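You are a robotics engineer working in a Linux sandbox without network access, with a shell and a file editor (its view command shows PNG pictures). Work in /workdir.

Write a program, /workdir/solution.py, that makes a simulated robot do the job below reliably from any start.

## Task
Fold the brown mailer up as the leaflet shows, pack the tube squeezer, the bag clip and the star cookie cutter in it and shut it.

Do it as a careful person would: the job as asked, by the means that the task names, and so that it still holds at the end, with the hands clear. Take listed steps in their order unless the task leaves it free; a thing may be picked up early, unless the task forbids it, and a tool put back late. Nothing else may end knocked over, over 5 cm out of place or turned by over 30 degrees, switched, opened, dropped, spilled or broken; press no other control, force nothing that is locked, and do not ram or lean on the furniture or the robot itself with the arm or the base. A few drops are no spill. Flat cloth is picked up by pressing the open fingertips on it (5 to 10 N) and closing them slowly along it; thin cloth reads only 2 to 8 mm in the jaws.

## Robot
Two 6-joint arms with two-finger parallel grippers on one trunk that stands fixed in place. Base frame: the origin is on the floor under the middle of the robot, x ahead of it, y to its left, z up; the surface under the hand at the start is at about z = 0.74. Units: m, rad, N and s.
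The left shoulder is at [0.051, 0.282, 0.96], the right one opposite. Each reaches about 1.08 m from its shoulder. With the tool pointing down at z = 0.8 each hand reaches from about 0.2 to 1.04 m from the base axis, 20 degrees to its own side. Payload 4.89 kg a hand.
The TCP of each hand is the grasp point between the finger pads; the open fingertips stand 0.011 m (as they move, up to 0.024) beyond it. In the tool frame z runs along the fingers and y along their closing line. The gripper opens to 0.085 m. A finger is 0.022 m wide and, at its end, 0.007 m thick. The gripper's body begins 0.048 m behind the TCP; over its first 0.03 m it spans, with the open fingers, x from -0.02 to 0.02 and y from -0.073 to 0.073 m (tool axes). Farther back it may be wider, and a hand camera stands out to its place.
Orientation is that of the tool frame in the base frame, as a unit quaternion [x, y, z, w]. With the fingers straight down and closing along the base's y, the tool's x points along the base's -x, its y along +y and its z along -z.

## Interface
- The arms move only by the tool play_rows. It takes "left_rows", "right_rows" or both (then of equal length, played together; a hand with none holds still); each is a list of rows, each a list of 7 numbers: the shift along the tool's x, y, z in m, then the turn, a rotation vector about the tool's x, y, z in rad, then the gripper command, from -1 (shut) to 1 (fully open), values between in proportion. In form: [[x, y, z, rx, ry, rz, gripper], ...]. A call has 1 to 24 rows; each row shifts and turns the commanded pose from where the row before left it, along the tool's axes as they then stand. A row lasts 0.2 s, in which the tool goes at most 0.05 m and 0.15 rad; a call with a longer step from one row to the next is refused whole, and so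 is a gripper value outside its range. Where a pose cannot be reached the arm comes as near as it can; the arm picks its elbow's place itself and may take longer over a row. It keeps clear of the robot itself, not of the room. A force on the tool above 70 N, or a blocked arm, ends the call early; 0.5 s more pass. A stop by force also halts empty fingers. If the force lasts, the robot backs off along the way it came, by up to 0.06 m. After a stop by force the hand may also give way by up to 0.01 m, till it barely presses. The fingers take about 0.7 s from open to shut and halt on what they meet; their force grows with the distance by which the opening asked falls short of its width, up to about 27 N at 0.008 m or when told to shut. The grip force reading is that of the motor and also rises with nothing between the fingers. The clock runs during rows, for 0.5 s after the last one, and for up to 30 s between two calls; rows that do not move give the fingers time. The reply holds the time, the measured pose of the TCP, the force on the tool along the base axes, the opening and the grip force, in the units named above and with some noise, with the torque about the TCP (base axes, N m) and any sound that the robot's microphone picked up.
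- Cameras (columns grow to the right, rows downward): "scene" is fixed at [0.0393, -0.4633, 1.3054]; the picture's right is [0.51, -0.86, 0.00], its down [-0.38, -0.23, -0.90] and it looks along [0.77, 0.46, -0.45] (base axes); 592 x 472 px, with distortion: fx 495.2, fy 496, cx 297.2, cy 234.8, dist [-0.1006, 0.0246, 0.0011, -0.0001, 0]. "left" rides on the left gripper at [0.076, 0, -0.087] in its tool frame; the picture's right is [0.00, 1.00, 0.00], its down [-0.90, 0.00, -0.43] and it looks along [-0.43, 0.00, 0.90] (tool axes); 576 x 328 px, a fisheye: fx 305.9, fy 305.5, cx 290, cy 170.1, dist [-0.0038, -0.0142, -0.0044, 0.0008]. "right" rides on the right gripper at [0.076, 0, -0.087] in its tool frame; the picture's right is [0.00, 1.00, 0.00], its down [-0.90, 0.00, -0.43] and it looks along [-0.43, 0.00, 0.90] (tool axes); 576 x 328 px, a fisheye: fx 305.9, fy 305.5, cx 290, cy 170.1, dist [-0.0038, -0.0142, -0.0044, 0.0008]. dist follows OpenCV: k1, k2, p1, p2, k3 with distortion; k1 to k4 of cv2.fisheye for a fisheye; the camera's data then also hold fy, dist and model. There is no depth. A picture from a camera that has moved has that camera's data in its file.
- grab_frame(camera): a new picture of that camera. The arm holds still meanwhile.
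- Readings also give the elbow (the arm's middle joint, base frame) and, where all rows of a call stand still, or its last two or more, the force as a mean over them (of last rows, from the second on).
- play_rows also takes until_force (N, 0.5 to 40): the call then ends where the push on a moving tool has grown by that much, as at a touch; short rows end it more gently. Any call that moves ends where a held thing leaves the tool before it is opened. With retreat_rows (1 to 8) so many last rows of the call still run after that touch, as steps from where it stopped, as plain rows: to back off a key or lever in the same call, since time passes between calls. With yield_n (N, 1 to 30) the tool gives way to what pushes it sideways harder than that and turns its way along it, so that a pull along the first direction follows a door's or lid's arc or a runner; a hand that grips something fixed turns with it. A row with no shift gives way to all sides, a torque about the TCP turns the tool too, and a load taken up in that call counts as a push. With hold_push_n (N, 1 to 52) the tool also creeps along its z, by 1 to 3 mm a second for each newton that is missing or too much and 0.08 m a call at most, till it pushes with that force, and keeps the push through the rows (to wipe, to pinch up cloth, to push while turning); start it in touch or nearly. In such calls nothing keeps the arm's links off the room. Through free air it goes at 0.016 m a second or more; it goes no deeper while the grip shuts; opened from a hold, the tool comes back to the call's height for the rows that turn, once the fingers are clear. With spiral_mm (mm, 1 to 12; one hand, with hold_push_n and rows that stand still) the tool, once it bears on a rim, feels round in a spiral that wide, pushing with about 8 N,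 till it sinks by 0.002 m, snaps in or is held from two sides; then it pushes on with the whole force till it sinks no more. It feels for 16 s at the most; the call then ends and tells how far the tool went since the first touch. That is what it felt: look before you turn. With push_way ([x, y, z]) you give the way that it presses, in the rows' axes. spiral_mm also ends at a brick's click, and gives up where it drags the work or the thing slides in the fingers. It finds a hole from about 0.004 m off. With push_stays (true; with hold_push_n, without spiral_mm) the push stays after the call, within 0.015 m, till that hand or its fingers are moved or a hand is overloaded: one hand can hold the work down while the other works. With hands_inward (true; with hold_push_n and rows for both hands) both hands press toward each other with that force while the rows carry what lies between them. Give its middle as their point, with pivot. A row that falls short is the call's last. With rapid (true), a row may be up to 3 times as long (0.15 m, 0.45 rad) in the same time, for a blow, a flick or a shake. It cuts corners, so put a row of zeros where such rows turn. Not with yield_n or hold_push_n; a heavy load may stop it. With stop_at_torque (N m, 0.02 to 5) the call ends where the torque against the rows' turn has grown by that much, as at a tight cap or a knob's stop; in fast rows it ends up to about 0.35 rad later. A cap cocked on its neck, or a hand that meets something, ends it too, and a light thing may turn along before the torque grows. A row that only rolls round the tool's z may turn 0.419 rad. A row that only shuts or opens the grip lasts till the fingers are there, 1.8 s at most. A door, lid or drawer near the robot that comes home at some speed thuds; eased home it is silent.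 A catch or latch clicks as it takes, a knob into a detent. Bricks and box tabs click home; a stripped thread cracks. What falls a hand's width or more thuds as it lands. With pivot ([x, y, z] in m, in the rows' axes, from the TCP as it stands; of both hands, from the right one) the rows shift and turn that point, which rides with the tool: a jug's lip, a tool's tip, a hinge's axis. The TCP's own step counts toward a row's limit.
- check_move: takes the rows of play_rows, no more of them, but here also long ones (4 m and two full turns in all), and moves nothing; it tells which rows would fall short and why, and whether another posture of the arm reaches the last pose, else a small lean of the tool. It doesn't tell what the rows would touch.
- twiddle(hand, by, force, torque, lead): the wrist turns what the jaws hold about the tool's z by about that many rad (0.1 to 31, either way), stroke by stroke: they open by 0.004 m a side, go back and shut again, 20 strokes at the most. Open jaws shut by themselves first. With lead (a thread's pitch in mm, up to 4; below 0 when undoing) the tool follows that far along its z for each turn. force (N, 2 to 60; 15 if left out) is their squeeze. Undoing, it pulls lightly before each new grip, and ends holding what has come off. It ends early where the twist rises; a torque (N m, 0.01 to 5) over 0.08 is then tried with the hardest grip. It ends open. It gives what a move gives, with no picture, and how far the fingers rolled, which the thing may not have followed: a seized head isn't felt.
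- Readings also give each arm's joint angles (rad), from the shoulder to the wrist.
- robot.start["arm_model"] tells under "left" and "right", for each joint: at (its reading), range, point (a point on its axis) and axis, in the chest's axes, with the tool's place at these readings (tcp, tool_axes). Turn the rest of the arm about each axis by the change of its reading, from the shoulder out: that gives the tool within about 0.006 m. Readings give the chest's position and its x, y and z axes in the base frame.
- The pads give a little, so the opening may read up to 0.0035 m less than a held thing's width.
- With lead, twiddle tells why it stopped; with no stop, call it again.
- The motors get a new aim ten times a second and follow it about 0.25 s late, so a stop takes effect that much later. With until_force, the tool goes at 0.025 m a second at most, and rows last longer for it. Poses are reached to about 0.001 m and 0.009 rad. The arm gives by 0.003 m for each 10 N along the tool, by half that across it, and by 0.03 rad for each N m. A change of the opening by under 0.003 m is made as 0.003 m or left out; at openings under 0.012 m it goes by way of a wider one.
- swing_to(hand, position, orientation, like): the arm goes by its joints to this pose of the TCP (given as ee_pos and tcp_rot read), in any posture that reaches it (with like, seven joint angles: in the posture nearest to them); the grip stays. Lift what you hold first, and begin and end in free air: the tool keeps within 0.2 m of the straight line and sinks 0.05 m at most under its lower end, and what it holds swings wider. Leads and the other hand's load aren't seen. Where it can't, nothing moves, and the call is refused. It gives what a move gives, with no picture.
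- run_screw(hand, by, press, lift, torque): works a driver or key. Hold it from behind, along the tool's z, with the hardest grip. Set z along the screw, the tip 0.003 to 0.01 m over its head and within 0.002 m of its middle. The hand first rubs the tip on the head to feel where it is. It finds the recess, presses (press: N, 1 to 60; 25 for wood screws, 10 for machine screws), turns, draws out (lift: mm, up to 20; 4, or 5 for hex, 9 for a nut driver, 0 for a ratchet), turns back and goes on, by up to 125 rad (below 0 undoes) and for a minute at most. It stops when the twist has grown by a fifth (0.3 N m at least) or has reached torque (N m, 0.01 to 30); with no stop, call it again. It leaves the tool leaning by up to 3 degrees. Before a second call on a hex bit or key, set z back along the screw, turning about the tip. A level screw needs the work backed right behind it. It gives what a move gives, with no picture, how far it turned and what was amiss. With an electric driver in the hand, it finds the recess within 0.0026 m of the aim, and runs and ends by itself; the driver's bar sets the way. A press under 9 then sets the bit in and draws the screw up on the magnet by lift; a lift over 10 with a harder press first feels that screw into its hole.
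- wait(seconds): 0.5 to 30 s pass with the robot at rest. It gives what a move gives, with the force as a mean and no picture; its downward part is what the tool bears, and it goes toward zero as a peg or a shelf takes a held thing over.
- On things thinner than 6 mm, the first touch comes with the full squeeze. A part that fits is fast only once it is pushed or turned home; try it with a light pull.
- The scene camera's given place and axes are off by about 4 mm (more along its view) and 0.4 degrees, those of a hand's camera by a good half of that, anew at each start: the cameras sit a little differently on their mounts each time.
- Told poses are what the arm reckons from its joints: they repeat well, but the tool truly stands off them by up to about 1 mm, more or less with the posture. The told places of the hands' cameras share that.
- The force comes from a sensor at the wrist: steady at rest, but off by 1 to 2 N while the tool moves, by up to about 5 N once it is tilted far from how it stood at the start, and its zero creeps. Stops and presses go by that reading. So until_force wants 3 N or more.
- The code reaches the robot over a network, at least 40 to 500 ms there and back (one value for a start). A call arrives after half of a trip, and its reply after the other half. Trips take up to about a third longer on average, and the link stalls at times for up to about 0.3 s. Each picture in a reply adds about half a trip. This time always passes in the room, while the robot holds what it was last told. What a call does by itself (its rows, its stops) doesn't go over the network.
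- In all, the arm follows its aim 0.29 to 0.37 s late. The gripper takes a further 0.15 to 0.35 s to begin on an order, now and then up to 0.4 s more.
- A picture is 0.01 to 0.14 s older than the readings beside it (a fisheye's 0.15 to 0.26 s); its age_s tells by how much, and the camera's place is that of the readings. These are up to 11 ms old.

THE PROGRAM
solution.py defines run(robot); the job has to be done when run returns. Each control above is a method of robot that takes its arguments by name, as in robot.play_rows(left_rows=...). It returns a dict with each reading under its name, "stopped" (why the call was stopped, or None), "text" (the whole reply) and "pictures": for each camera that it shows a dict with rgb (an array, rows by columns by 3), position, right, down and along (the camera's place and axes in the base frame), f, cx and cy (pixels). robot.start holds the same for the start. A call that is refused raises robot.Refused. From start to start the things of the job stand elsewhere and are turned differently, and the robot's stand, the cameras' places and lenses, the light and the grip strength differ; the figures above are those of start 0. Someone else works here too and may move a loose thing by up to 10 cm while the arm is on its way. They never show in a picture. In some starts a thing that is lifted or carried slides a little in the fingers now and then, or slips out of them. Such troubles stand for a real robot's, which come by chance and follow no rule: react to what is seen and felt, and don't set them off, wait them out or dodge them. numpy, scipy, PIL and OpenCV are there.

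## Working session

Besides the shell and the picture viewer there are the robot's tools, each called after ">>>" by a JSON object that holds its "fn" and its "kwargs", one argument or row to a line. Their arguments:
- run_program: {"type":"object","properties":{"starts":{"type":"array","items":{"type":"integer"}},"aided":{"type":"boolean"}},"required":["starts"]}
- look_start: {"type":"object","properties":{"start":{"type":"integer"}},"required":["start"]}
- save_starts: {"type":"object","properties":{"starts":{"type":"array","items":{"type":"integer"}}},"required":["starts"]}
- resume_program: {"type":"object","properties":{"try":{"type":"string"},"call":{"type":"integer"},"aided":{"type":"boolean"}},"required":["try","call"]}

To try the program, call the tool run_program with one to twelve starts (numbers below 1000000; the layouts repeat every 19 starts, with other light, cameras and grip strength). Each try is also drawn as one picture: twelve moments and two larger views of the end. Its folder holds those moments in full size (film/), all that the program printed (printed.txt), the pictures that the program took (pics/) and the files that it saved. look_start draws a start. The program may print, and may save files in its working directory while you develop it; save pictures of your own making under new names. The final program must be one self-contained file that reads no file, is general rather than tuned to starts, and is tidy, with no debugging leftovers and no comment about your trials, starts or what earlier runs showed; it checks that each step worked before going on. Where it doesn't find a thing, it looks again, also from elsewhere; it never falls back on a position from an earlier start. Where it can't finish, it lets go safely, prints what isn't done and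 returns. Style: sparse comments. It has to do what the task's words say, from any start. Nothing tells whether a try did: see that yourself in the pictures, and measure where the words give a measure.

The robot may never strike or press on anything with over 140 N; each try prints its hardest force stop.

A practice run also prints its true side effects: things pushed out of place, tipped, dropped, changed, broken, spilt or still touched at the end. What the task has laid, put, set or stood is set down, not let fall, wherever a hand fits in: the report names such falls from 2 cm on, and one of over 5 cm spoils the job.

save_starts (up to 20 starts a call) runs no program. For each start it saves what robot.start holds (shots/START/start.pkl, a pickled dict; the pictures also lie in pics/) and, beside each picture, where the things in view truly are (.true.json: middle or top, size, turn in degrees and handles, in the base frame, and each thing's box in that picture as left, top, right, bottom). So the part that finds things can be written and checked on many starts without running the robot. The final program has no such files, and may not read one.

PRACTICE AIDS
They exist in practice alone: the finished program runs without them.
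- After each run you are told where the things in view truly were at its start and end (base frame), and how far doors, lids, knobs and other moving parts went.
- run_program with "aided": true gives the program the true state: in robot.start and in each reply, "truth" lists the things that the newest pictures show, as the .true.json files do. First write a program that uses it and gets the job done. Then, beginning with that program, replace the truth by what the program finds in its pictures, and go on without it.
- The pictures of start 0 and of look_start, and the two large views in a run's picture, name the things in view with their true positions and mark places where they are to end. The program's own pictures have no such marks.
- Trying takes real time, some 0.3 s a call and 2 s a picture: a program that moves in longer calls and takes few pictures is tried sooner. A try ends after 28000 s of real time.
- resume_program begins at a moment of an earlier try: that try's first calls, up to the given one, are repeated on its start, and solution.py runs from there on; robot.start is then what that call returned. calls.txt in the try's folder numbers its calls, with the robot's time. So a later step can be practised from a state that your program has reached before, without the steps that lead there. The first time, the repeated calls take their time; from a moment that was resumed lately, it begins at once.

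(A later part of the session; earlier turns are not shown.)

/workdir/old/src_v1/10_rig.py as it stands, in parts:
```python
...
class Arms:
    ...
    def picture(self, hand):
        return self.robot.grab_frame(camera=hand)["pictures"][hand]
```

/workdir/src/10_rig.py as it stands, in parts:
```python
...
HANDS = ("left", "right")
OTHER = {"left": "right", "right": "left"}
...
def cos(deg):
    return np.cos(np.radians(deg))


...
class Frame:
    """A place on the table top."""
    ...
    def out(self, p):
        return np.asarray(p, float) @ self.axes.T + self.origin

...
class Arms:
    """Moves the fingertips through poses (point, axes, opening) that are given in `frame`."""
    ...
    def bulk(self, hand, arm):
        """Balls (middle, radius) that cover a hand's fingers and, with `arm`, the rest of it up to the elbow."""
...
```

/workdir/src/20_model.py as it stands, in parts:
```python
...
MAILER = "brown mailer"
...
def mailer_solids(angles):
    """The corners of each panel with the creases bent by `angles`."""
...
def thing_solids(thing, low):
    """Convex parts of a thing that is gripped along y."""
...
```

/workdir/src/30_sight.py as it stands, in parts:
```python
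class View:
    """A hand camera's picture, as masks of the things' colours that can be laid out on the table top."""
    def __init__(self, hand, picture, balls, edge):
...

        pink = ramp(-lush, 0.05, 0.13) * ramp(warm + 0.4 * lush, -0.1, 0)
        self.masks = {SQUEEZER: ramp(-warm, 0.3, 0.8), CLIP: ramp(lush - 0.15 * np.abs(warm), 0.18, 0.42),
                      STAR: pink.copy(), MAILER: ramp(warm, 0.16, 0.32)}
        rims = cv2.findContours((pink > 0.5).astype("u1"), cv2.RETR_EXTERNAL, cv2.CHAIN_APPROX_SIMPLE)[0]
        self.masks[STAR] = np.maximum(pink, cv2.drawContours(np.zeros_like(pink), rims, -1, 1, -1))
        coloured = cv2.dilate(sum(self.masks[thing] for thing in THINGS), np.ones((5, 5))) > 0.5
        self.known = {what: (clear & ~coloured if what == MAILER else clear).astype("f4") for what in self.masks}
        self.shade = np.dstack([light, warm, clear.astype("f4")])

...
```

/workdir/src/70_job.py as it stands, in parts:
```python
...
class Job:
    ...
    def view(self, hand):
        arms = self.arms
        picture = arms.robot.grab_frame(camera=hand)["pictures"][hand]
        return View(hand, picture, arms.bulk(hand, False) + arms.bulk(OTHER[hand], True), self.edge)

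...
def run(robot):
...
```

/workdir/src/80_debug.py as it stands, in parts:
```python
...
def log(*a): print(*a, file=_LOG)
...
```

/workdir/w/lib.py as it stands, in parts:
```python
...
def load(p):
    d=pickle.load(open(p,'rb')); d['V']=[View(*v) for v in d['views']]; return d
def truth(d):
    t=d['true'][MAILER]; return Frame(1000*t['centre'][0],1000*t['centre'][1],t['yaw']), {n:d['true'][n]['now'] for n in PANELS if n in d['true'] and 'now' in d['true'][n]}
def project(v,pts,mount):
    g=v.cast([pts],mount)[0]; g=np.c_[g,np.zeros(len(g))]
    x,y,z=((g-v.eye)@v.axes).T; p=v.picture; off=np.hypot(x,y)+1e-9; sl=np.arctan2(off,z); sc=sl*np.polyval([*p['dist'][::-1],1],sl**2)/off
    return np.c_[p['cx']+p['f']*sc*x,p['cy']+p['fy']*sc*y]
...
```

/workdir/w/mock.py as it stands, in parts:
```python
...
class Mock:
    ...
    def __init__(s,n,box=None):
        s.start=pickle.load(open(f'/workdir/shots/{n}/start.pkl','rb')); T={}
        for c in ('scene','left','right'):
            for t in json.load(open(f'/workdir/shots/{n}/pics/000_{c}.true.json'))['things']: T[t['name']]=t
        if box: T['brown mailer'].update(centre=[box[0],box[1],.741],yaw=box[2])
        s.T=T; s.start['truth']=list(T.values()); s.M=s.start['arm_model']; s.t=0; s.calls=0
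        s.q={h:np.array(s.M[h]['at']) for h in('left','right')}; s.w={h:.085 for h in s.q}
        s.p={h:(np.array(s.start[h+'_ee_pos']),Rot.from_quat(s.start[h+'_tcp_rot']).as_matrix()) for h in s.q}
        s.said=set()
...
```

View /workdir/w/a.png

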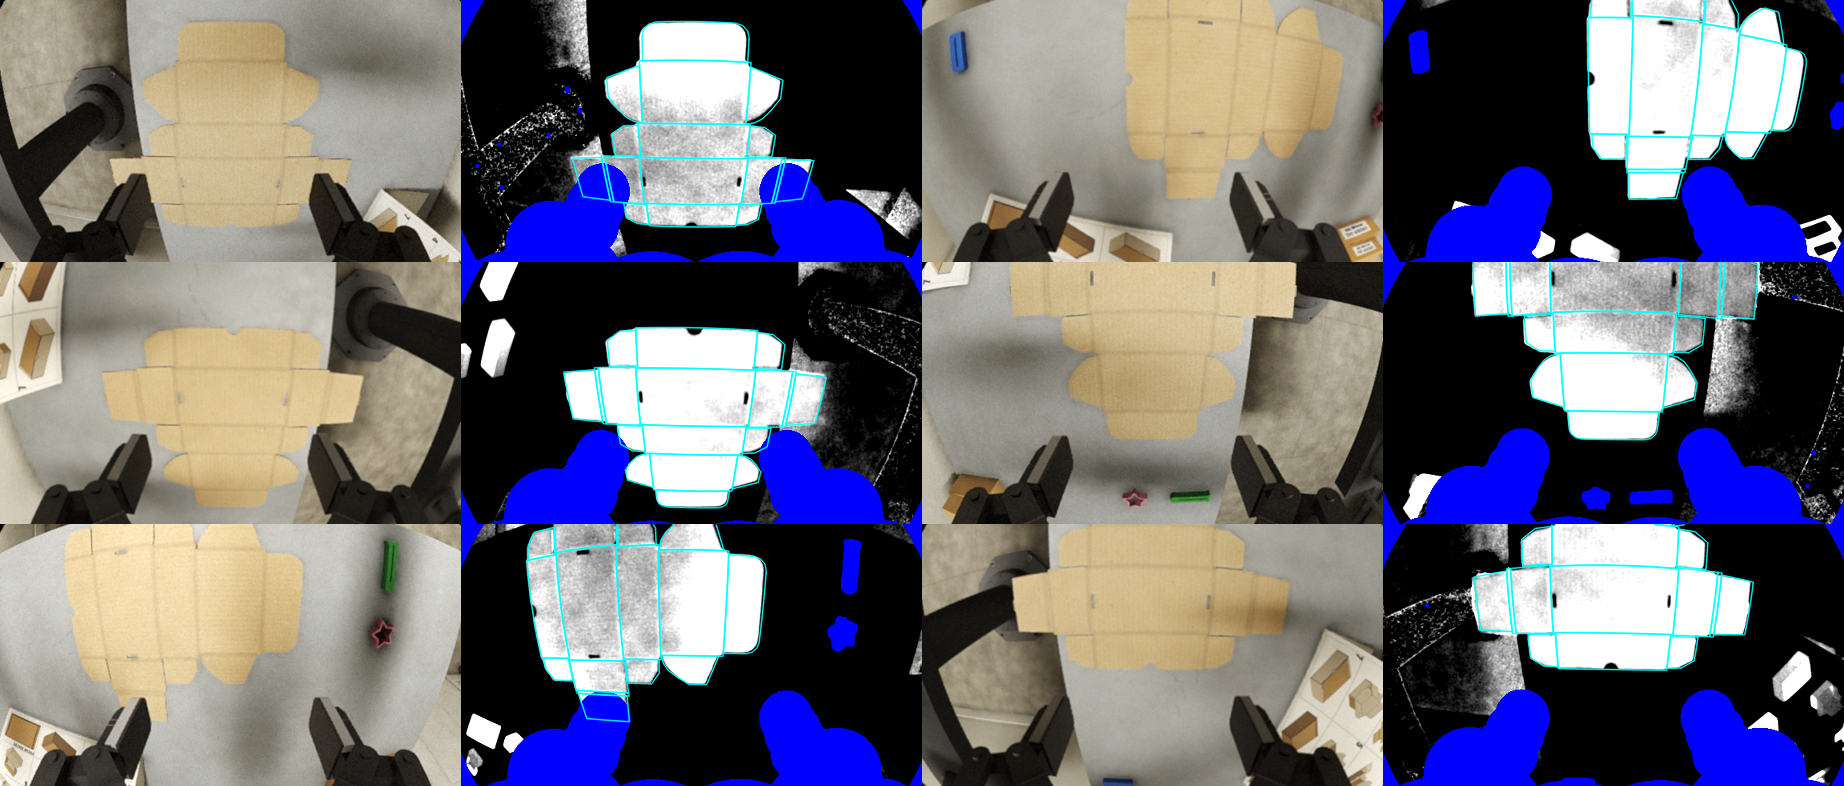

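```bash
cd /workdir/w; cat > t5.py <<'E'
import glob, re
from lib import *
import lib
from multiprocessing import Pool
s=open('/workdir/src/30_sight.py').read().replace("self.shade =","self.warm=warm; self.lush=lush; self.light=light; self.shade =")
exec(s,lib.__dict__)
def one(run):
    R=[]
    for p in sorted(glob.glob(run+'/v*_box.pkl'))[::3]:
        d=lib.load(p); f,a=truth(d)
        for v in d['V']:
            m=np.zeros(v.warm.shape,'u1')
            for s in mailer_solids(a):
                q=project(v,f.out(s),d['mounts'][v.hand]); cv2.fillConvexPoly(m,cv2.convexHull(np.round(q).astype('i4')),1)
            k=v.known[MAILER]>0
            i=(cv2.erode(m,np.ones((11,11)))>0)&k
            rows,cols=np.indices(m.shape)
            P=v.picture; x,y=(cols-P['cx'])/P['f'],(rows-P['cy'])/P['fy']; sl=np.hypot(x,y)
            rays=np.dstack([x*np.sinc(sl/np.pi),y*np.sinc(sl/np.pi),np.cos(sl)])@v.axes.T
            g=v.eye-rays*v.eye[2]/np.minimum(rays[...,2:],-.2)
            o=(cv2.dilate(m,np.ones((41,41)))>0)&(cv2.dilate(m,np.ones((15,15)))==0)&k&(g[...,0]>v.edge+10)
            if i.sum()>2000 and o.sum()>500: R.append([v.hand=='left',*np.percentile(v.warm[i],[2,10,50]),*np.percentile(v.warm[o],[50,90,97])])
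    R=np.array(R); out=run[-12:]
    for h in (1,0):
        r=R[R[:,0]==h][:,1:]
        if len(r): out+=f"  | {'rl'[h]} in min {r[:,:3].min(0)} out med {np.median(r[:,3:],0)} max {r[:,3:].max(0)}"
    return out
with Pool(8) as P:
    for o in P.map(one,sorted(glob.glob('/workdir/runs/03[678]_start*'))): print(o)
E
nproc; time python3 t5.py
```

```text
2multiprocessing.pool.RemoteTraceback: 
"""
Traceback (most recent call last):
  File "/workdir/w/t5.py", line 25, in one
    r=R[R[:,0]==h][:,1:]
        ~^^^^^
IndexError: too many indices for array: array is 1-dimensional, but 2 were indexed
"""

The above exception was the direct cause of the following exception:

Traceback (most recent call last):
  File "/workdir/w/t5.py", line 29, in <module>
    for o in P.map(one,sorted(glob.glob('/workdir/runs/03[678]_start*'))): print(o)
             ~~~~~^^^^^^^^^^^^^^^^^^^^^^^^^^^^^^^^^^^^^^^^^^^^^^^^^^^^^^^
IndexError: too many indices for array: array is 1-dimensional, but 2 were indexed

real	0m4.787s
user	0m8.686s
sys	0m0.686s
```

```bash
cd /workdir/w; sed -i 's/R=np.array(R);/R=np.array(R).reshape(-1,7);/; s/Pool(8)/Pool(2)/' t5.py; time python3 t5.py; ls ../runs/038_start5 | head -80 | tr '\n' ' '
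```

```text
s/036_start9
s/037_start9
/038_start10  | l in min [0.31 0.32 0.35] out med [0.01 0.03 0.04] max [0.01 0.04 0.13]  | r in min [0.33 0.35 0.38] out med [0.01 0.05 0.09] max [0.03 0.11 0.12]
/038_start11  | l in min [0.36 0.37 0.4 ] out med [0.01 0.06 0.07] max [0.03 0.07 0.1 ]  | r in min [0.37 0.39 0.41] out med [0.01 0.04 0.06] max [0.03 0.12 0.14]
/038_start12  | l in min [0.37 0.38 0.41] out med [0.01 0.04 0.06] max [0.01 0.09 0.11]  | r in min [0.37 0.38 0.41] out med [0.01 0.08 0.11] max [0.01 0.11 0.13]
/038_start13  | l in min [0.36 0.37 0.4 ] out med [0.01 0.05 0.06] max [0.02 0.09 0.11]  | r in min [0.37 0.38 0.41] out med [0.01 0.03 0.03] max [0.01 0.11 0.12]
/038_start14  | l in min [0.32 0.33 0.36] out med [0.01 0.04 0.05] max [0.01 0.05 0.06]  | r in min [0.32 0.33 0.36] out med [0.   0.03 0.04] max [0.01 0.1  0.11]
/038_start15  | l in min [0.32 0.33 0.36] out med [0.01 0.05 0.07] max [0.02 0.07 0.11]  | r in min [0.33 0.34 0.38] out med [0.01 0.05 0.07] max [0.03 0.13 0.15]
/038_start16  | l in min [-0.    0.    0.39] out med [0.01 0.05 0.07] max [0.03 0.68 0.72]  | r in min [-0.01 -0.01  0.4 ] out med [0.01 0.05 0.07] max [0.04 0.52 0.67]
/038_start18  | l in min [0.24 0.27 0.3 ] out med [0.   0.04 0.06] max [0.   0.05 0.06]  | r in min [0.3  0.31 0.34] out med [0.01 0.05 0.06] max [0.01 0.05 0.07]
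s/038_start5  | l in min [0.33 0.34 0.38] out med [0.01 0.07 0.09] max [0.02 0.09 0.12]  | r in min [0.33 0.34 0.37] out med [0.01 0.08 0.1 ] max [0.04 0.15 0.17]
s/038_start6  | l in min [0.35 0.36 0.4 ] out med [0.01 0.07 0.08] max [0.02 0.08 0.09]  | r in min [0.35 0.37 0.4 ] out med [0.   0.05 0.07] max [0.03 0.13 0.15]
s/038_start7  | l in min [0.41 0.42 0.45] out med [0.01 0.05 0.06] max [0.02 0.06 0.07]  | r in min [0.4  0.42 0.45] out med [0.   0.03 0.04] max [0.01 0.1  0.12]
s/038_start8  | l in min [0.31 0.32 0.36] out med [0.01 0.11 0.12] max [0.01 0.12 0.13]  | r in min [0.33 0.34 0.38] out med [0.01 0.04 0.07] max [0.03 0.13 0.14]
calls.txt film film.png log.txt pics printed.txt solution.py states.txt v001_box.pkl v002_thing.pkl v003_thing.pkl v004_thing.pkl v005_thing.pkl v006_thing.pkl v007_thing.pkl v008_thing.pkl v009_thing.pkl v010_thing.pkl v011_box.pkl v012_box.pkl v013_box.pkl v014_box.pkl v015_box.pkl v016_cal.pkl v017_box.pkl v018_box.pkl v019_box.pkl v020_box.pkl v021_box.pkl v022_box.pkl v023_box.pkl v024_box.pkl v025_box.pkl v026_box.pkl v027_box.pkl v028_box.pkl v029_box.pkl v030_box.pkl v031_box.pkl v032_box.pkl v033_box.pkl v034_box.pkl v035_box.pkl v036_box.pkl v037_box.pkl v038_thing.pkl v039_thing.pkl v040_thing.pkl v041_thing.pkl v042_box.pkl v043_thing.pkl v044_thing.pkl v045_thing.pkl v046_thing.pkl v047_box.pkl v048_thing.pkl v049_thing.pkl v050_thing.pkl v051_box.pkl v052_thing.pkl v053_thing.pkl v054_thing.pkl v055_box.pkl v056_box.pkl v057_box.pkl v058_box.pkl 
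real	0m4.387s
user	0m8.063s
sys	0m0.364s
```

```bash
cd /workdir; ls shots | tr '\n' ' '; ls shots/0 shots/0/pics; cat shots/0/pics/*left*.true.json | head -c 900
```

```text
0 1 10 11 12 13 14 15 16 17 18 2 3 4 5 6 7 8 9 shots/0:
pics
start.pkl

shots/0/pics:
000_left.json
000_left.png
000_left.true.json
000_right.json
000_right.png
000_right.true.json
000_scene.json
000_scene.png
000_scene.true.json
{"time_s": 0.0, "things": [{"name": "brown mailer", "centre": [0.743, -0.037, 0.741], "size": [0.186, 0.103, 0.003], "yaw": -118.0, "tilt": 0, "foot_top_z": [0.74, 0.743], "box": [61, 185, 150, 269]}, {"name": "tube squeezer", "centre": [0.766, -0.257, 0.748], "size": [0.072, 0.034, 0.016], "yaw": -93.0, "tilt": 0, "foot_top_z": [0.74, 0.756], "box": [16, 224, 46, 248]}, {"name": "brown mailer inside", "top": [0.746, -0.039, 0.743], "size": [0.142, 0.076], "yaw": -118.0}, {"name": "bag clip", "centre": [0.793, 0.292, 0.748], "size": [0.086, 0.022, 0.016], "yaw": -39.0, "tilt": 0, "foot_top_z": [0.74, 0.756], "box": [290, 251, 335, 293]}, {"name": "star cookie cutter", "centre": [0.709, 0.412, 0.748], "size": [0.053, 0.051, 0.016], "yaw": -161.0, "tilt": 0, "foot_top_z": [0.74, 0.756], "box": [380, 206, 419, 240]}, {"name": "brown mailer right inner wall", "centre": [0.651, -0.207, 0.741]
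```

>>> {"fn": "save_starts", "kwargs": {
  "starts": [500000,500001,500002,500003,500004,500005,500006,500007,500008,500009,500010,500011,500012,500013,500014,500015,500016,500017,500018,500019]
}}

```text
shots/500000: start.pkl, pics/000_scene.true.json, pics/000_right.true.json, pics/000_left.true.json
shots/500001: start.pkl, pics/000_scene.true.json, pics/000_right.true.json, pics/000_left.true.json
shots/500002: start.pkl, pics/000_scene.true.json, pics/000_right.true.json, pics/000_left.true.json
shots/500003: start.pkl, pics/000_scene.true.json, pics/000_right.true.json, pics/000_left.true.json
shots/500004: start.pkl, pics/000_scene.true.json, pics/000_right.true.json, pics/000_left.true.json
shots/500005: start.pkl, pics/000_scene.true.json, pics/000_right.true.json, pics/000_left.true.json
shots/500006: start.pkl, pics/000_scene.true.json, pics/000_right.true.json, pics/000_left.true.json
shots/500007: start.pkl, pics/000_scene.true.json, pics/000_right.true.json, pics/000_left.true.json
shots/500008: start.pkl, pics/000_scene.true.json, pics/000_right.true.json, pics/000_left.true.json
shots/500009: start.pkl, pics/000_scene.true.json, pics/000_right.true.json, pics/000_left.true.json
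shots/500010: start.pkl, pics/000_scene.true.json, pics/000_right.true.json, pics/000_left.true.json
shots/500011: start.pkl, pics/000_scene.true.json, pics/000_right.true.json, pics/000_left.true.json
shots/500012: start.pkl, pics/000_scene.true.json, pics/000_right.true.json, pics/000_left.true.json
shots/500013: start.pkl, pics/000_scene.true.json, pics/000_right.true.json, pics/000_left.true.json
shots/500014: start.pkl, pics/000_scene.true.json, pics/000_right.true.json, pics/000_left.true.json
shots/500015: start.pkl, pics/000_scene.true.json, pics/000_right.true.json, pics/000_left.true.json
shots/500016: start.pkl, pics/000_scene.true.json, pics/000_right.true.json, pics/000_left.true.json
shots/500017: start.pkl, pics/000_scene.true.json, pics/000_right.true.json, pics/000_left.true.json
shots/500018: start.pkl, pics/000_scene.true.json, pics/000_right.true.json, pics/000_left.true.json
shots/500019: start.pkl, pics/000_scene.true.json, pics/000_right.true.json, pics/000_left.true.json
```

>>> {"fn": "save_starts", "kwargs": {
  "starts": [500020,500021,500022,500023,500024,500025,500026,500027,500028,500029,500030,500031,500032,500033,500034,500035,500036,500037,500038,500039]
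}}

```text
shots/500020: start.pkl, pics/000_scene.true.json, pics/000_right.true.json, pics/000_left.true.json
shots/500021: start.pkl, pics/000_scene.true.json, pics/000_right.true.json, pics/000_left.true.json
shots/500022: start.pkl, pics/000_scene.true.json, pics/000_right.true.json, pics/000_left.true.json
shots/500023: start.pkl, pics/000_scene.true.json, pics/000_right.true.json, pics/000_left.true.json
shots/500024: start.pkl, pics/000_scene.true.json, pics/000_right.true.json, pics/000_left.true.json
shots/500025: start.pkl, pics/000_scene.true.json, pics/000_right.true.json, pics/000_left.true.json
shots/500026: start.pkl, pics/000_scene.true.json, pics/000_right.true.json, pics/000_left.true.json
shots/500027: start.pkl, pics/000_scene.true.json, pics/000_right.true.json, pics/000_left.true.json
shots/500028: start.pkl, pics/000_scene.true.json, pics/000_right.true.json, pics/000_left.true.json
shots/500029: start.pkl, pics/000_scene.true.json, pics/000_right.true.json, pics/000_left.true.json
shots/500030: start.pkl, pics/000_scene.true.json, pics/000_right.true.json, pics/000_left.true.json
shots/500031: start.pkl, pics/000_scene.true.json, pics/000_right.true.json, pics/000_left.true.json
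shots/500032: start.pkl, pics/000_scene.true.json, pics/000_right.true.json, pics/000_left.true.json
shots/500033: start.pkl, pics/000_scene.true.json, pics/000_right.true.json, pics/000_left.true.json
shots/500034: start.pkl, pics/000_scene.true.json, pics/000_right.true.json, pics/000_left.true.json
shots/500035: start.pkl, pics/000_scene.true.json, pics/000_right.true.json, pics/000_left.true.json
shots/500036: start.pkl, pics/000_scene.true.json, pics/000_right.true.json, pics/000_left.true.json
shots/500037: start.pkl, pics/000_scene.true.json, pics/000_right.true.json, pics/000_left.true.json
shots/500038: start.pkl, pics/000_scene.true.json, pics/000_right.true.json, pics/000_left.true.json
shots/500039: start.pkl, pics/000_scene.true.json, pics/000_right.true.json, pics/000_left.true.json
```

>>> {"fn": "save_starts", "kwargs": {
  "starts": [500040,500041,500042,500043,500044,500045,500046,500047,500048,500049,500050,500051,500052,500053,500054,500055,500056,500057,500058,500059]
}}

```text
shots/500040: start.pkl, pics/000_scene.true.json, pics/000_right.true.json, pics/000_left.true.json
shots/500041: start.pkl, pics/000_scene.true.json, pics/000_right.true.json, pics/000_left.true.json
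shots/500042: start.pkl, pics/000_scene.true.json, pics/000_right.true.json, pics/000_left.true.json
shots/500043: start.pkl, pics/000_scene.true.json, pics/000_right.true.json, pics/000_left.true.json
shots/500044: start.pkl, pics/000_scene.true.json, pics/000_right.true.json, pics/000_left.true.json
shots/500045: start.pkl, pics/000_scene.true.json, pics/000_right.true.json, pics/000_left.true.json
shots/500046: start.pkl, pics/000_scene.true.json, pics/000_right.true.json, pics/000_left.true.json
shots/500047: start.pkl, pics/000_scene.true.json, pics/000_right.true.json, pics/000_left.true.json
shots/500048: start.pkl, pics/000_scene.true.json, pics/000_right.true.json, pics/000_left.true.json
shots/500049: start.pkl, pics/000_scene.true.json, pics/000_right.true.json, pics/000_left.true.json
shots/500050: start.pkl, pics/000_scene.true.json, pics/000_right.true.json, pics/000_left.true.json
shots/500051: start.pkl, pics/000_scene.true.json, pics/000_right.true.json, pics/000_left.true.json
shots/500052: start.pkl, pics/000_scene.true.json, pics/000_right.true.json, pics/000_left.true.json
shots/500053: start.pkl, pics/000_scene.true.json, pics/000_right.true.json, pics/000_left.true.json
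shots/500054: start.pkl, pics/000_scene.true.json, pics/000_right.true.json, pics/000_left.true.json
shots/500055: start.pkl, pics/000_scene.true.json, pics/000_right.true.json, pics/000_left.true.json
shots/500056: start.pkl, pics/000_scene.true.json, pics/000_right.true.json, pics/000_left.true.json
shots/500057: start.pkl, pics/000_scene.true.json, pics/000_right.true.json, pics/000_left.true.json
shots/500058: start.pkl, pics/000_scene.true.json, pics/000_right.true.json, pics/000_left.true.json
shots/500059: start.pkl, pics/000_scene.true.json, pics/000_right.true.json, pics/000_left.true.json
```

>>> {"fn": "save_starts", "kwargs": {
  "starts": [500060,500061,500062,500063,500064,500065,500066,500067,500068,500069,500070,500071,500072,500073,500074,500075,500076,500077,500078,500079]
}}

```text
shots/500060: start.pkl, pics/000_scene.true.json, pics/000_right.true.json, pics/000_left.true.json
shots/500061: start.pkl, pics/000_scene.true.json, pics/000_right.true.json, pics/000_left.true.json
shots/500062: start.pkl, pics/000_scene.true.json, pics/000_right.true.json, pics/000_left.true.json
shots/500063: start.pkl, pics/000_scene.true.json, pics/000_right.true.json, pics/000_left.true.json
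shots/500064: start.pkl, pics/000_scene.true.json, pics/000_right.true.json, pics/000_left.true.json
shots/500065: start.pkl, pics/000_scene.true.json, pics/000_right.true.json, pics/000_left.true.json
shots/500066: start.pkl, pics/000_scene.true.json, pics/000_right.true.json, pics/000_left.true.json
shots/500067: start.pkl, pics/000_scene.true.json, pics/000_right.true.json, pics/000_left.true.json
shots/500068: start.pkl, pics/000_scene.true.json, pics/000_right.true.json, pics/000_left.true.json
shots/500069: start.pkl, pics/000_scene.true.json, pics/000_right.true.json, pics/000_left.true.json
shots/500070: start.pkl, pics/000_scene.true.json, pics/000_right.true.json, pics/000_left.true.json
shots/500071: start.pkl, pics/000_scene.true.json, pics/000_right.true.json, pics/000_left.true.json
shots/500072: start.pkl, pics/000_scene.true.json, pics/000_right.true.json, pics/000_left.true.json
shots/500073: start.pkl, pics/000_scene.true.json, pics/000_right.true.json, pics/000_left.true.json
shots/500074: start.pkl, pics/000_scene.true.json, pics/000_right.true.json, pics/000_left.true.json
shots/500075: start.pkl, pics/000_scene.true.json, pics/000_right.true.json, pics/000_left.true.json
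shots/500076: start.pkl, pics/000_scene.true.json, pics/000_right.true.json, pics/000_left.true.json
shots/500077: start.pkl, pics/000_scene.true.json, pics/000_right.true.json, pics/000_left.true.json
shots/500078: start.pkl, pics/000_scene.true.json, pics/000_right.true.json, pics/000_left.true.json
shots/500079: start.pkl, pics/000_scene.true.json, pics/000_right.true.json, pics/000_left.true.json
```

```bash
cd /workdir/w; cat > t6.py <<'E'
import glob, json, os
from lib import *
import lib
s=open('/workdir/src/30_sight.py').read().replace("self.shade =","self.warm=warm; self.lush=lush; self.light=light; self.shade =")
exec(s,lib.__dict__)
class Rb: pass
def sil(v,solids):
    m=np.zeros(v.warm.shape,'u1')
    for s in solids:
        q=project(v,s,np.zeros(6)); cv2.fillConvexPoly(m,cv2.convexHull(np.round(q).astype('i4')),1)
    return m
rows=[]; TH={t:[] for t in THINGS}
for d in sorted(glob.glob('/workdir/shots/*')):
    r=Rb(); r.start=pickle.load(open(d+'/start.pkl','rb')); a=Arms(r)
    for h in HANDS:
        T={t['name']:t for t in json.load(open(f'{d}/pics/000_{h}.true.json'))['things']}
        v=lib.View(h,r.start['pictures'][h],a.bulk(h,False)+a.bulk(OTHER[h],True),560)
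        fr=lambda t:Frame(1000*t['centre'][0],1000*t['centre'][1],t['yaw'])
        if MAILER in T:
            m=sil(v,[fr(T[MAILER]).out(s) for s in mailer_solids({})]); k=v.known[MAILER]>0
            i=(cv2.erode(m,np.ones((11,11)))>0)&k
            if i.sum()>1500: rows.append((os.path.basename(d),h[0],*np.percentile(v.warm[i],[3,50]),np.median(v.picture['rgb'][...,0][i]),v.masks[MAILER][i].mean()))
        for t in THINGS:
            if t in T:
                S=[fr(T[t]).out(s) for s in thing_solids(t,0)]; m=sil(v,S); k=v.known[t]>0
                big=(cv2.dilate(m,np.ones((15,15)))>0)
                if m.sum()>150 and k[big].all() and not(big[0].any() or big[-1].any() or big[:,0].any() or big[:,-1].any()): TH[t].append((v.masks[t][big].sum()/m.sum(),os.path.basename(d),h[0]))
rows.sort(key=lambda r:r[3]); print(len(rows))
for r in rows[:12]+rows[-3:]: print(r[:2],np.array(r[2:]))
for t in THINGS:
    L=sorted(TH[t]); print(t,len(L),[(round(float(x),2),d,h) for x,d,h in L[:5]+L[-2:]], np.median([x[0] for x in L]))
E
python3 t6.py
```

```text
198
('500039', 'l') [  0.23   0.25 217.     0.56]
('18', 'l') [  0.22   0.26 230.     0.61]
('500060', 'l') [  0.26   0.28 200.     0.77]
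('500010', 'r') [  0.26   0.29 205.     0.81]
('500060', 'r') [  0.27   0.29 204.     0.83]
('500010', 'l') [  0.27   0.29 197.     0.84]
('500036', 'r') [  0.27   0.3  191.     0.87]
('500035', 'r') [  0.27   0.3  184.     0.86]
('500035', 'l') [  0.27   0.3  215.     0.88]
('500002', 'l') [  0.28   0.31 196.     0.91]
('500032', 'l') [  0.27   0.31 211.     0.91]
('500013', 'l') [  0.28   0.31 186.     0.92]
('500014', 'r') [  0.43   0.48 150.     1.  ]
('500075', 'r') [  0.46   0.49 148.     1.  ]
('500075', 'l') [  0.46   0.5  126.     1.  ]
tube squeezer 87 [(0.73, '18', 'l'), (0.74, '0', 'l'), (0.75, '500042', 'l'), (0.75, '500003', 'l'), (0.77, '500061', 'l'), (0.95, '500020', 'r'), (0.97, '500014', 'r')] 0.880807871703789
bag clip 109 [(0.65, '500030', 'r'), (0.66, '500077', 'r'), (0.66, '500035', 'r'), (0.69, '0', 'r'), (0.69, '7', 'r'), (0.9, '500075', 'l'), (0.91, '500056', 'l')] 0.8035287982870217
star cookie cutter 93 [(0.93, '500035', 'r'), (0.94, '3', 'l'), (0.94, '18', 'l'), (0.95, '500016', 'r'), (0.95, '12', 'r'), (1.11, '500000', 'l'), (1.15, '500051', 'l')] 1.0272022531479261
```

```bash
cd /workdir; for s in 5 6 7 8 10 11 12 13 14 15 16; do echo "== $s"; n=$(grep -n "push_aside:1151" runs/038_start$s/log.txt | head -1 | cut -d: -f1); tail -n +$n runs/038_start$s/log.txt | grep "push_aside:1151\|set_down:912\|bring:902" | grep "@" | head -6| sed 's/F\[.*\] w/w/' | cut -d' ' -f3- | tr '\n' '|'; grep LOOK runs/038_start$s/log.txt | tail -5 | head -1 | sed 's/.*at\[/ box[/' | cut -c1-45; done
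```

```text
== 5
push_aside:1151<pack r[15.3  3.7  7.1] w0 squeezer@490,69,-180|push_aside:1151<pack l[-29.7   3.7   6.5] w0 clip@491,174,-177|set_down:912<bring l[-3.1  0.3  3.4] w58 squeezer@490,65,-180 clip@491,177,-177| box[488.2 118.3]-88.7 err[1.7 2.2]0.3 lw=99/
== 6
push_aside:1151<pack r[15.9  2.7  7.5] w0 squeezer@618,69,179|push_aside:1151<pack l[-29.2   4.4   7.3] w0 clip@620,175,-179|set_down:912<bring l[-3.3 -0.4  3.4] w58 squeezer@617,65,179 clip@620,177,-179| box[616.2 118.8]-89.8 err[0.2 1.2]0.2 lw=99/
== 7
push_aside:1151<pack r[15.1  2.9  6.7] w0 squeezer@492,75,179|push_aside:1151<pack l[-30.4   3.5   6.7] w0 clip@492,181,-178|set_down:912<bring l[-2.1  0.1  3. ] w58 squeezer@492,71,179| box[490.3 124.6]-89.4 err[-1.5  2.3]-0.4 lw=
== 8
push_aside:1151<pack r[16.   3.9  7.2] w0 squeezer@490,71,-2|push_aside:1151<pack l[-30.1   2.3   7.3] w0 clip@488,177,0|set_down:912<bring l[-2.8 -0.7  4.6] w58 squeezer@490,67,-1| box[487.3 121. ]-90.8 err[-0.   0.3]0.2 lw=9
== 10
push_aside:1151<pack r[15.9  1.5  7.1] w0 squeezer@521,70,179|push_aside:1151<pack l[-28.6   3.7   7.5] w0 clip@520,175,2|set_down:912<bring l[-1.7 -0.8  5.1] w58 squeezer@521,65,-180|bring:902<put_in l[ -1.9  -0.6 105.2] w58 clip@520,177,3| box[519.8 120. ]-89.1 err[1.  1.8]-0.1 lw=97
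== 11
push_aside:1151<pack r[15.8  3.4  7. ] w0 squeezer@670,70,179|push_aside:1151<pack l[-29.6   2.8   7. ] w0 clip@665,177,2|set_down:912<bring l[-1.8 -0.   4.7] w58 squeezer@670,67,179 clip@664,179,1| box[666.8 120.8]-89.8 err[-0.8  1.8]0.2 lw=9
== 12
push_aside:1151<pack r[15.6  2.9  7. ] w0 squeezer@523,74,178|push_aside:1151<pack l[-30.    3.3   7.2] w0 clip@523,180,1|set_down:912<bring l[-0.8 -0.5  3.1] w58 squeezer@523,70,179| box[522.2 123.6]-90.4 err[-1.6  1.2]-0.4 lw=
== 13
push_aside:1151<pack r[17.   2.   6.7] w0 squeezer@614,70,-2|push_aside:1151<pack l[-30.8   2.3   7. ] w0 clip@615,177,0|set_down:912<bring l[-1.2  0.7  3.3] w58 squeezer@614,67,-2 clip@615,179,1| box[614.7 122.7]-91.1 err[-1.8  0.7]-0.1 fla
== 14
push_aside:1151<pack r[15.4  2.7  6.8] w0 squeezer@492,71,179|push_aside:1151<pack l[-29.5   3.9   7. ] w0 clip@492,175,-179|set_down:912<bring l[-4.6 -0.3  2.9] w58 squeezer@492,66,179 clip@492,177,-179| box[489.7 119.4]-90.0 err[0.6 1.7]-0.0 lw=98
== 15
push_aside:1151<pack r[16.2  3.4  6.8] w0 squeezer@570,70,-1|set_down:912<bring l[-1.5 -1.   6.6] w30 clip@568,140,0|push_aside:1151<pack l[-29.4   2.1   7.4] w0 clip@567,177,2|set_down:912<bring l[-3.1 -0.5  4.3] w58 squeezer@570,67,-1| box[567.8 121.4]-89.5 err[0.6 1.8]0.5 lw=97/
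== 16
push_aside:1151<pack r[15.3  2.3  7.4] w0 squeezer@569,69,179|push_aside:1151<pack l[-29.7   3.5   7.1] w0 clip@570,175,-179|set_down:912<bring l[-2.3  0.2  3.4] w58 squeezer@569,65,-180 clip@570,177,-179| box[564.9 124.3]-91.4 err[-1.3 -0.1]-0.4 fla
```

```bash
cd /workdir; cat runs/038_start*/log.txt | grep "NOTE" | sed 's/^ *NOTE [0-9]* //; s/[0-9][0-9.]*/N/g' | cut -c1-210 | sort | uniq -c | sort -rn | head -30
```

```text
     40 ["stopped in row N (left hand): the force on the tool changed by as much as was asked; the commanded pose now lies on the row's line, as far along as the tool got"]
     22 ['heard: click']
     12 ["stopped in row N (right hand): the force on the tool changed by as much as was asked; the commanded pose now lies on the row's line, as far along as the tool got"]
      6 ['stopped in row N (right hand): the held thing left the tool; the commanded pose is now the measured one']
      6 ['stopped in row N (left hand): the held thing left the tool; the commanded pose is now the measured one']
      4 ['right hand out of reach, approached as far as the arm can: row N (row N: joint N at its end (N is at the shoulder); short by N m and N rad)']
```

```bash
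cd /workdir; grep -A1 "out of reach" runs/038_start*/log.txt | cut -c1-260; grep -A1 "left the tool" runs/038_start*/log.txt | grep -v NOTE | grep -v '^--' | cut -c1-150; grep -c "BAD" runs/038_start*/log.txt
```

```text
runs/038_start11/log.txt:  NOTE 439 ['right hand out of reach, approached as far as the arm can: row 10 (row 10: joint 3 at its end (1 is at the shoulder); short by 0.017 m and 0.035 rad)']
runs/038_start11/log.txt-439 1128s travel:706<watch l[856.6 261.2 260. ] F[ 0  0 -1] w85 r[839.5 -15.4 255.9] F[0 0 0] w85
--
runs/038_start13/log.txt:  NOTE 39 ['right hand out of reach, approached as far as the arm can: row 14 (row 14: joint 3 at its end (1 is at the shoulder); short by 0.006 m and 0.017 rad)']
runs/038_start13/log.txt-39 83s drag:963<lay_across l[638.5 339.4   2.6] F[ 6 -1 10] w0 r[843.7  73.2   3.1] F[-2 -3 11] w0 mailer@642,154,-104
--
runs/038_start13/log.txt:  NOTE 41 ['right hand out of reach, approached as far as the arm can: row 1 (row 1: joint 3 at its end (1 is at the shoulder); short by 0.038 m and 0.0 rad)']
runs/038_start13/log.txt-41 86s travel:706<watch l[635.  339.4  77.9] F[0 0 0] w0 r[842.2  72.1  40.7] F[ 0  1 -1] w0
--
runs/038_start13/log.txt:  NOTE 45 ['right hand out of reach, approached as far as the arm can: row 2 (row 2: joint 3 at its end (1 is at the shoulder); short by 0.034 m and 0.0 rad)']
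runs/038_start13/log.txt-45 88s travel:706<watch l[635.4 339.2 140.8] F[0 1 0] w85 r[840.6  70.7  87.2] F[ 0  0 -1] w85
runs/038_start12/log.txt-210 482s roll_side:604<fold_side l[-89.3  20.4  25.4] F[ 3 -1  2] w10 hold[-1  0  3] lbe=90 lo=90 lt=58 li=120
runs/038_start12/log.txt-258 585s roll_side:604<fold_side r[89.7 19.9 25.3] F[ 1  1 -1] w11 hold[-1  0  5] rbe=90 ro=90 rt=56 ri=121
runs/038_start13/log.txt-423 954s lower_lid:677<shut l[ 15.6 -20.3 122.5] F[-1  0  0] w73 hold[ 2 -1  5] squeezer@616,69,-2 cutter@621,132,70
runs/038_start13/log.txt-489 1088s travel:706<watch l[666.  260.1 260.9] F[ 0  0 -1] w85 r[665.7 -19.9 259.7] F[0 0 0] w85 mailer@607,138,121
runs/038_start13/log.txt-498 1109s carry:536<slide r[ -0.  -53.6  37. ] F[0 1 9] w43
runs/038_start15/log.txt-20 34s bring:895<park l[ 62.4 -28.3  33.2] F[ 0  0 -1] w5 clip@648,469,-22
runs/038_start15/log.txt-234 498s roll_side:604<fold_side l[-89.6  20.7  26. ] F[2 1 3] w11 hold[0 0 4] lbe=90 lo=90 lt=57 li=120 mailer@569,122,-90
runs/038_start16/log.txt-280 577s roll_side:604<fold_side r[89.  20.7 26.1] F[-5 -1  4] w9 hold[1 1 2] rfe=90 rbe=90 ro=90 rt=59 ri=120 mailer@568,121
runs/038_start5/log.txt-279 732s roll_side:604<fold_side r[88.5 20.6 25.8] F[-3  1  2] w10 hold[0 0 2] rbe=90 ro=90 rt=57 ri=121 mailer@488,120,-89
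runs/038_start7/log.txt-235 555s roll_side:604<fold_side l[-89.9  20.9  26.2] F[ 2 -3  2] w10 hold[-2  0  3] lbe=90 lo=90 lt=58 li=120 mailer@491,124,
runs/038_start8/log.txt-225 510s roll_side:604<fold_side l[-90.   20.3  26. ] F[3 1 0] w10 hold[0 1 2] lbe=90 lo=90 lt=57 li=120 mailer@489,122,-91
runs/038_start8/log.txt-276 617s roll_side:604<fold_side r[89.8 19.6 25.3] F[-3  2  0] w10 hold[ 1 -2  2] ro=90 rt=58 ri=120
runs/038_start10/log.txt:0
runs/038_start11/log.txt:0
runs/038_start12/log.txt:0
runs/038_start13/log.txt:1
runs/038_start14/log.txt:0
runs/038_start15/log.txt:0
runs/038_start16/log.txt:1
runs/038_start18/log.txt:0
runs/038_start5/log.txt:0
runs/038_start6/log.txt:0
runs/038_start7/log.txt:0
runs/038_start8/log.txt:0
```

```bash
cd /workdir; cat > w/jumps.py <<'E'
import re,sys,glob
for f in sorted(sum((glob.glob(f'/workdir/runs/{r}_start*/log.txt') for r in sys.argv[1:]),[])):
    last={}
    for l in open(f):
        for n,x,y,a in re.findall(r'(\w+)@(-?\d+),(-?\d+),(-?\d+)',l):
            x,y=int(x),int(y); who=l.split()[2]
            if n in last and ((x-last[n][0])**2+(y-last[n][1])**2)**.5>12 and not who.startswith(('bring','push_aside','drag','carry')):
                print(f.split('/')[-2],l.split()[0],l.split()[1],who,n,last[n],(x,y,int(a)))
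            last[n]=(x,y,int(a))
E
python3 w/jumps.py 03? | grep -v "start1[036] " | head -60
```

```text
035_start0 33 56s grasp:869<park cutter (709, 412, -161) (771, 459, -154)
035_start1 346 742s grasp:869<put_in mailer (521, 120, -90) (523, 145, -90)
035_start1 346 742s grasp:869<put_in squeezer (525, 65, -1) (527, 90, -1)
035_start1 353 752s grasp:869<put_in mailer (525, 149, -91) (527, 174, -91)
035_start1 353 752s grasp:869<put_in squeezer (528, 94, -2) (529, 118, -2)
035_start1 360 764s grasp:869<put_in mailer (529, 177, -92) (531, 202, -92)
035_start1 360 764s grasp:869<put_in squeezer (530, 122, -3) (532, 146, -3)
035_start1 367 775s grasp:869<put_in mailer (533, 204, -93) (535, 228, -93)
035_start1 367 775s grasp:869<put_in squeezer (534, 148, -4) (536, 171, -4)
035_start2 345 729s grasp:869<put_in mailer (487, 119, -90) (488, 146, -90)
035_start2 345 729s grasp:869<put_in squeezer (490, 64, 178) (492, 90, 178)
035_start2 352 741s grasp:869<put_in mailer (490, 149, -91) (493, 177, -92)
035_start2 352 741s grasp:869<put_in squeezer (493, 93, 177) (496, 120, 177)
035_start2 359 753s grasp:869<put_in mailer (494, 178, -92) (497, 206, -92)
035_start2 359 753s grasp:869<put_in squeezer (496, 120, 177) (499, 148, 177)
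035_start2 366 764s grasp:869<put_in mailer (498, 207, -92) (500, 235, -92)
035_start2 366 764s grasp:869<put_in squeezer (499, 148, 177) (501, 175, 177)
035_start3 232 575s roll_side:607<fold_side mailer (612, 117, -92) (605, 91, -95)
035_start3 239 589s roll_side:610<fold_side mailer (603, 88, -97) (600, 60, -96)
035_start9 388 806s grasp:869<put_in mailer (520, 120, -90) (522, 146, -91)
035_start9 388 806s grasp:869<put_in squeezer (524, 64, -1) (526, 90, -2)
035_start9 395 817s grasp:869<put_in mailer (524, 149, -92) (526, 175, -92)
035_start9 395 817s grasp:869<put_in squeezer (527, 92, -3) (529, 118, -3)
035_start9 402 828s grasp:869<put_in mailer (528, 178, -93) (531, 207, -93)
035_start9 402 828s grasp:869<put_in squeezer (529, 118, -3) (532, 146, -4)
035_start9 409 838s grasp:869<put_in mailer (533, 209, -94) (537, 236, -94)
035_start9 409 838s grasp:869<put_in squeezer (533, 148, -5) (536, 176, -5)
038_start11 29 62s grasp:875<park cutter (662, 324, -91) (650, 315, -69)
038_start14 9 14s grasp:871<park clip (661, 201, 145) (689, 150, 140)
038_start15 9 14s grasp:871<park clip (748, 333, -84) (812, 394, -56)
038_start6 9 16s grasp:871<park squeezer (569, -184, 91) (571, -248, 91)
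038_start6 10 18s grasp:872<park squeezer (571, -248, 91) (571, -266, 91)
```

```bash
cd /workdir; sed -n '/^2[3-9] /,/^4[0-9] /p' runs/038_start11/log.txt | head -24 | cut -c1-160; echo; sed -n 8,24p runs/038_start6/log.txt | cut -c1-160; echo; sed -n '/^19 /,/^3[0-9] /p' runs/038_start15/log.txt | head -24 | cut -c1-160
```

```text
23 50s grasp:875<park l[ 0.9 -0.3  2.1] F[ 0  0 -1] w34 cutter@662,324,-91
24 52s grasp:879<park l[ 0.8 -0.   2.1] F[0 0 0] w70
25 54s travel:706<grasp l[ -0.4   0.3 109.6] F[-1  0  0] w70
  miss 0.06
SPOT 26 v009 star cookie cutter ok at[670.8 322.8]17 err[1.1 8.8]-0.3
27 57s grasp:871<park l[ 0.3 -0.2 28.8] F[0 0 0] w70
28 60s grasp:872<park l[ 0.5 -0.2  4.6] F[0 0 1] w70
29 62s grasp:875<park l[ 0.6 -0.3  2.3] F[-1  1  0] w34 cutter@650,315,-69
30 64s grasp:879<park l[ 0.5 -0.4  2.2] F[0 0 0] w70
31 67s travel:706<grasp l[  0.7  -0.5 110.5] F[-1  0 -1] w70
  miss 0.06
SPOT 32 v010 star cookie cutter ok at[658.7 316.1]38 err[2.1 8.6]-0.7
33 70s grasp:871<park l[-0.1  0.2 28.5] F[-1  1  0] w70
34 72s grasp:872<park l[-0.3  0.2  4.7] F[0 0 0] w70
35 75s grasp:875<park l[-0.4  0.2  4. ] F[-1  0 -1] w48 cutter@651,320,-74
36 78s bring:895<park l[-1.5  0.8 33.9] F[-1  0  0] w48 cutter@752,524,-77
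  miss 0.06
SPOT 37 v011 star cookie cutter ok at[763.4 523.7]32 err[ 2.9 11.1]0.5
38 82s bring:899<park l[-4.3  0.5 16. ] F[-1  0  0] w48 cutter@749,524,-77
39 84s set_down:911<bring l[-4.   0.8  3.9] F[ 0  0 -1] w48
40 86s set_down:912<bring l[-4.5  0.5  1.8] F[-1 -1  0] w58

  miss 0.27
SPOT 6 v004 star cookie cutter ok at[694.9 475.7]25 err[0.7 5.9]0.0
EDGE 510.0
7 13s travel:706<grasp r[  0.1  -0.1 109.4] F[0 0 0] w55
  miss 0.14
SPOT 8 v005 tube squeezer ok at[ 566.6 -183.3]91 err[0.8 2.4]-0.2
9 16s grasp:871<park r[ 0.1  0.5 28.5] F[0 0 0] w55 squeezer@571,-248,91
10 18s grasp:872<park r[-0.3  0.6  4. ] F[0 0 0] w55 squeezer@571,-266,91
11 20s grasp:875<park r[-0.1  0.3  2.9] F[0 0 0] w20
12 22s grasp:879<park r[-0.1  0.4  3.2] F[0 0 0] w56
13 24s travel:706<grasp r[  0.1   0.  110.4] F[0 0 0] w56
  miss 0.11
SPOT 14 v006 tube squeezer ok at[ 568.5 -264.1]91 err[1.9 2.4]-0.0
15 27s travel:706<grasp r[  0.5   0.1 110. ] F[0 0 0] w56
  miss 0.1
SPOT 16 v007 tube squeezer ok at[ 568.9 -265.9]91 err[0.1 2.1]-0.0
17 29s grasp:871<park r[-0.4  0.  28.3] F[0 0 0] w56

19 30s grasp:875<park l[-0.7  0.5  3.4] F[0 0 0] w18
  NOTE 20 ['stopped in row 13 (left hand): the held thing left the tool; the commanded pose is now the measured one']
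20 34s bring:895<park l[ 62.4 -28.3  33.2] F[ 0  0 -1] w5 clip@648,469,-22
21 36s set_down:912<bring l[ 62.4 -28.3  33.6] F[ 0  0 -1] w30
22 38s bring:902<park l[ 61.8 -28.6 104.8] F[0 0 0] w30
  miss 0.12
SPOT 23 v008 bag clip ok at[649.  467.2]157 err[ 1.6 -1.3]-1.0
24 40s travel:706<grasp l[  0.7  -0.3 109.8] F[0 0 0] w70
  miss 0.02
SPOT 25 v009 star cookie cutter ok at[559.5 276.7]7 err[-0.2  5. ]0.2
26 42s grasp:871<park l[-0.2  0.1 28.3] F[0 0 0] w70
27 44s grasp:872<park l[0.3 0.2 4.3] F[0 0 0] w70
28 46s grasp:875<park l[-0.2  0.1  4.4] F[ 0  0 -1] w48 cutter@564,274,113
29 50s bring:895<park l[-0.1 -0.  33.7] F[0 0 0] w48 cutter@542,517,106
  miss 0.01
SPOT 30 v010 star cookie cutter ok at[539.  516.2]-2 err[0.  3.1]0.4
31 51s bring:899<park l[-1.4 -0.6 16.2] F[0 0 0] w48 cutter@541,516,106
```

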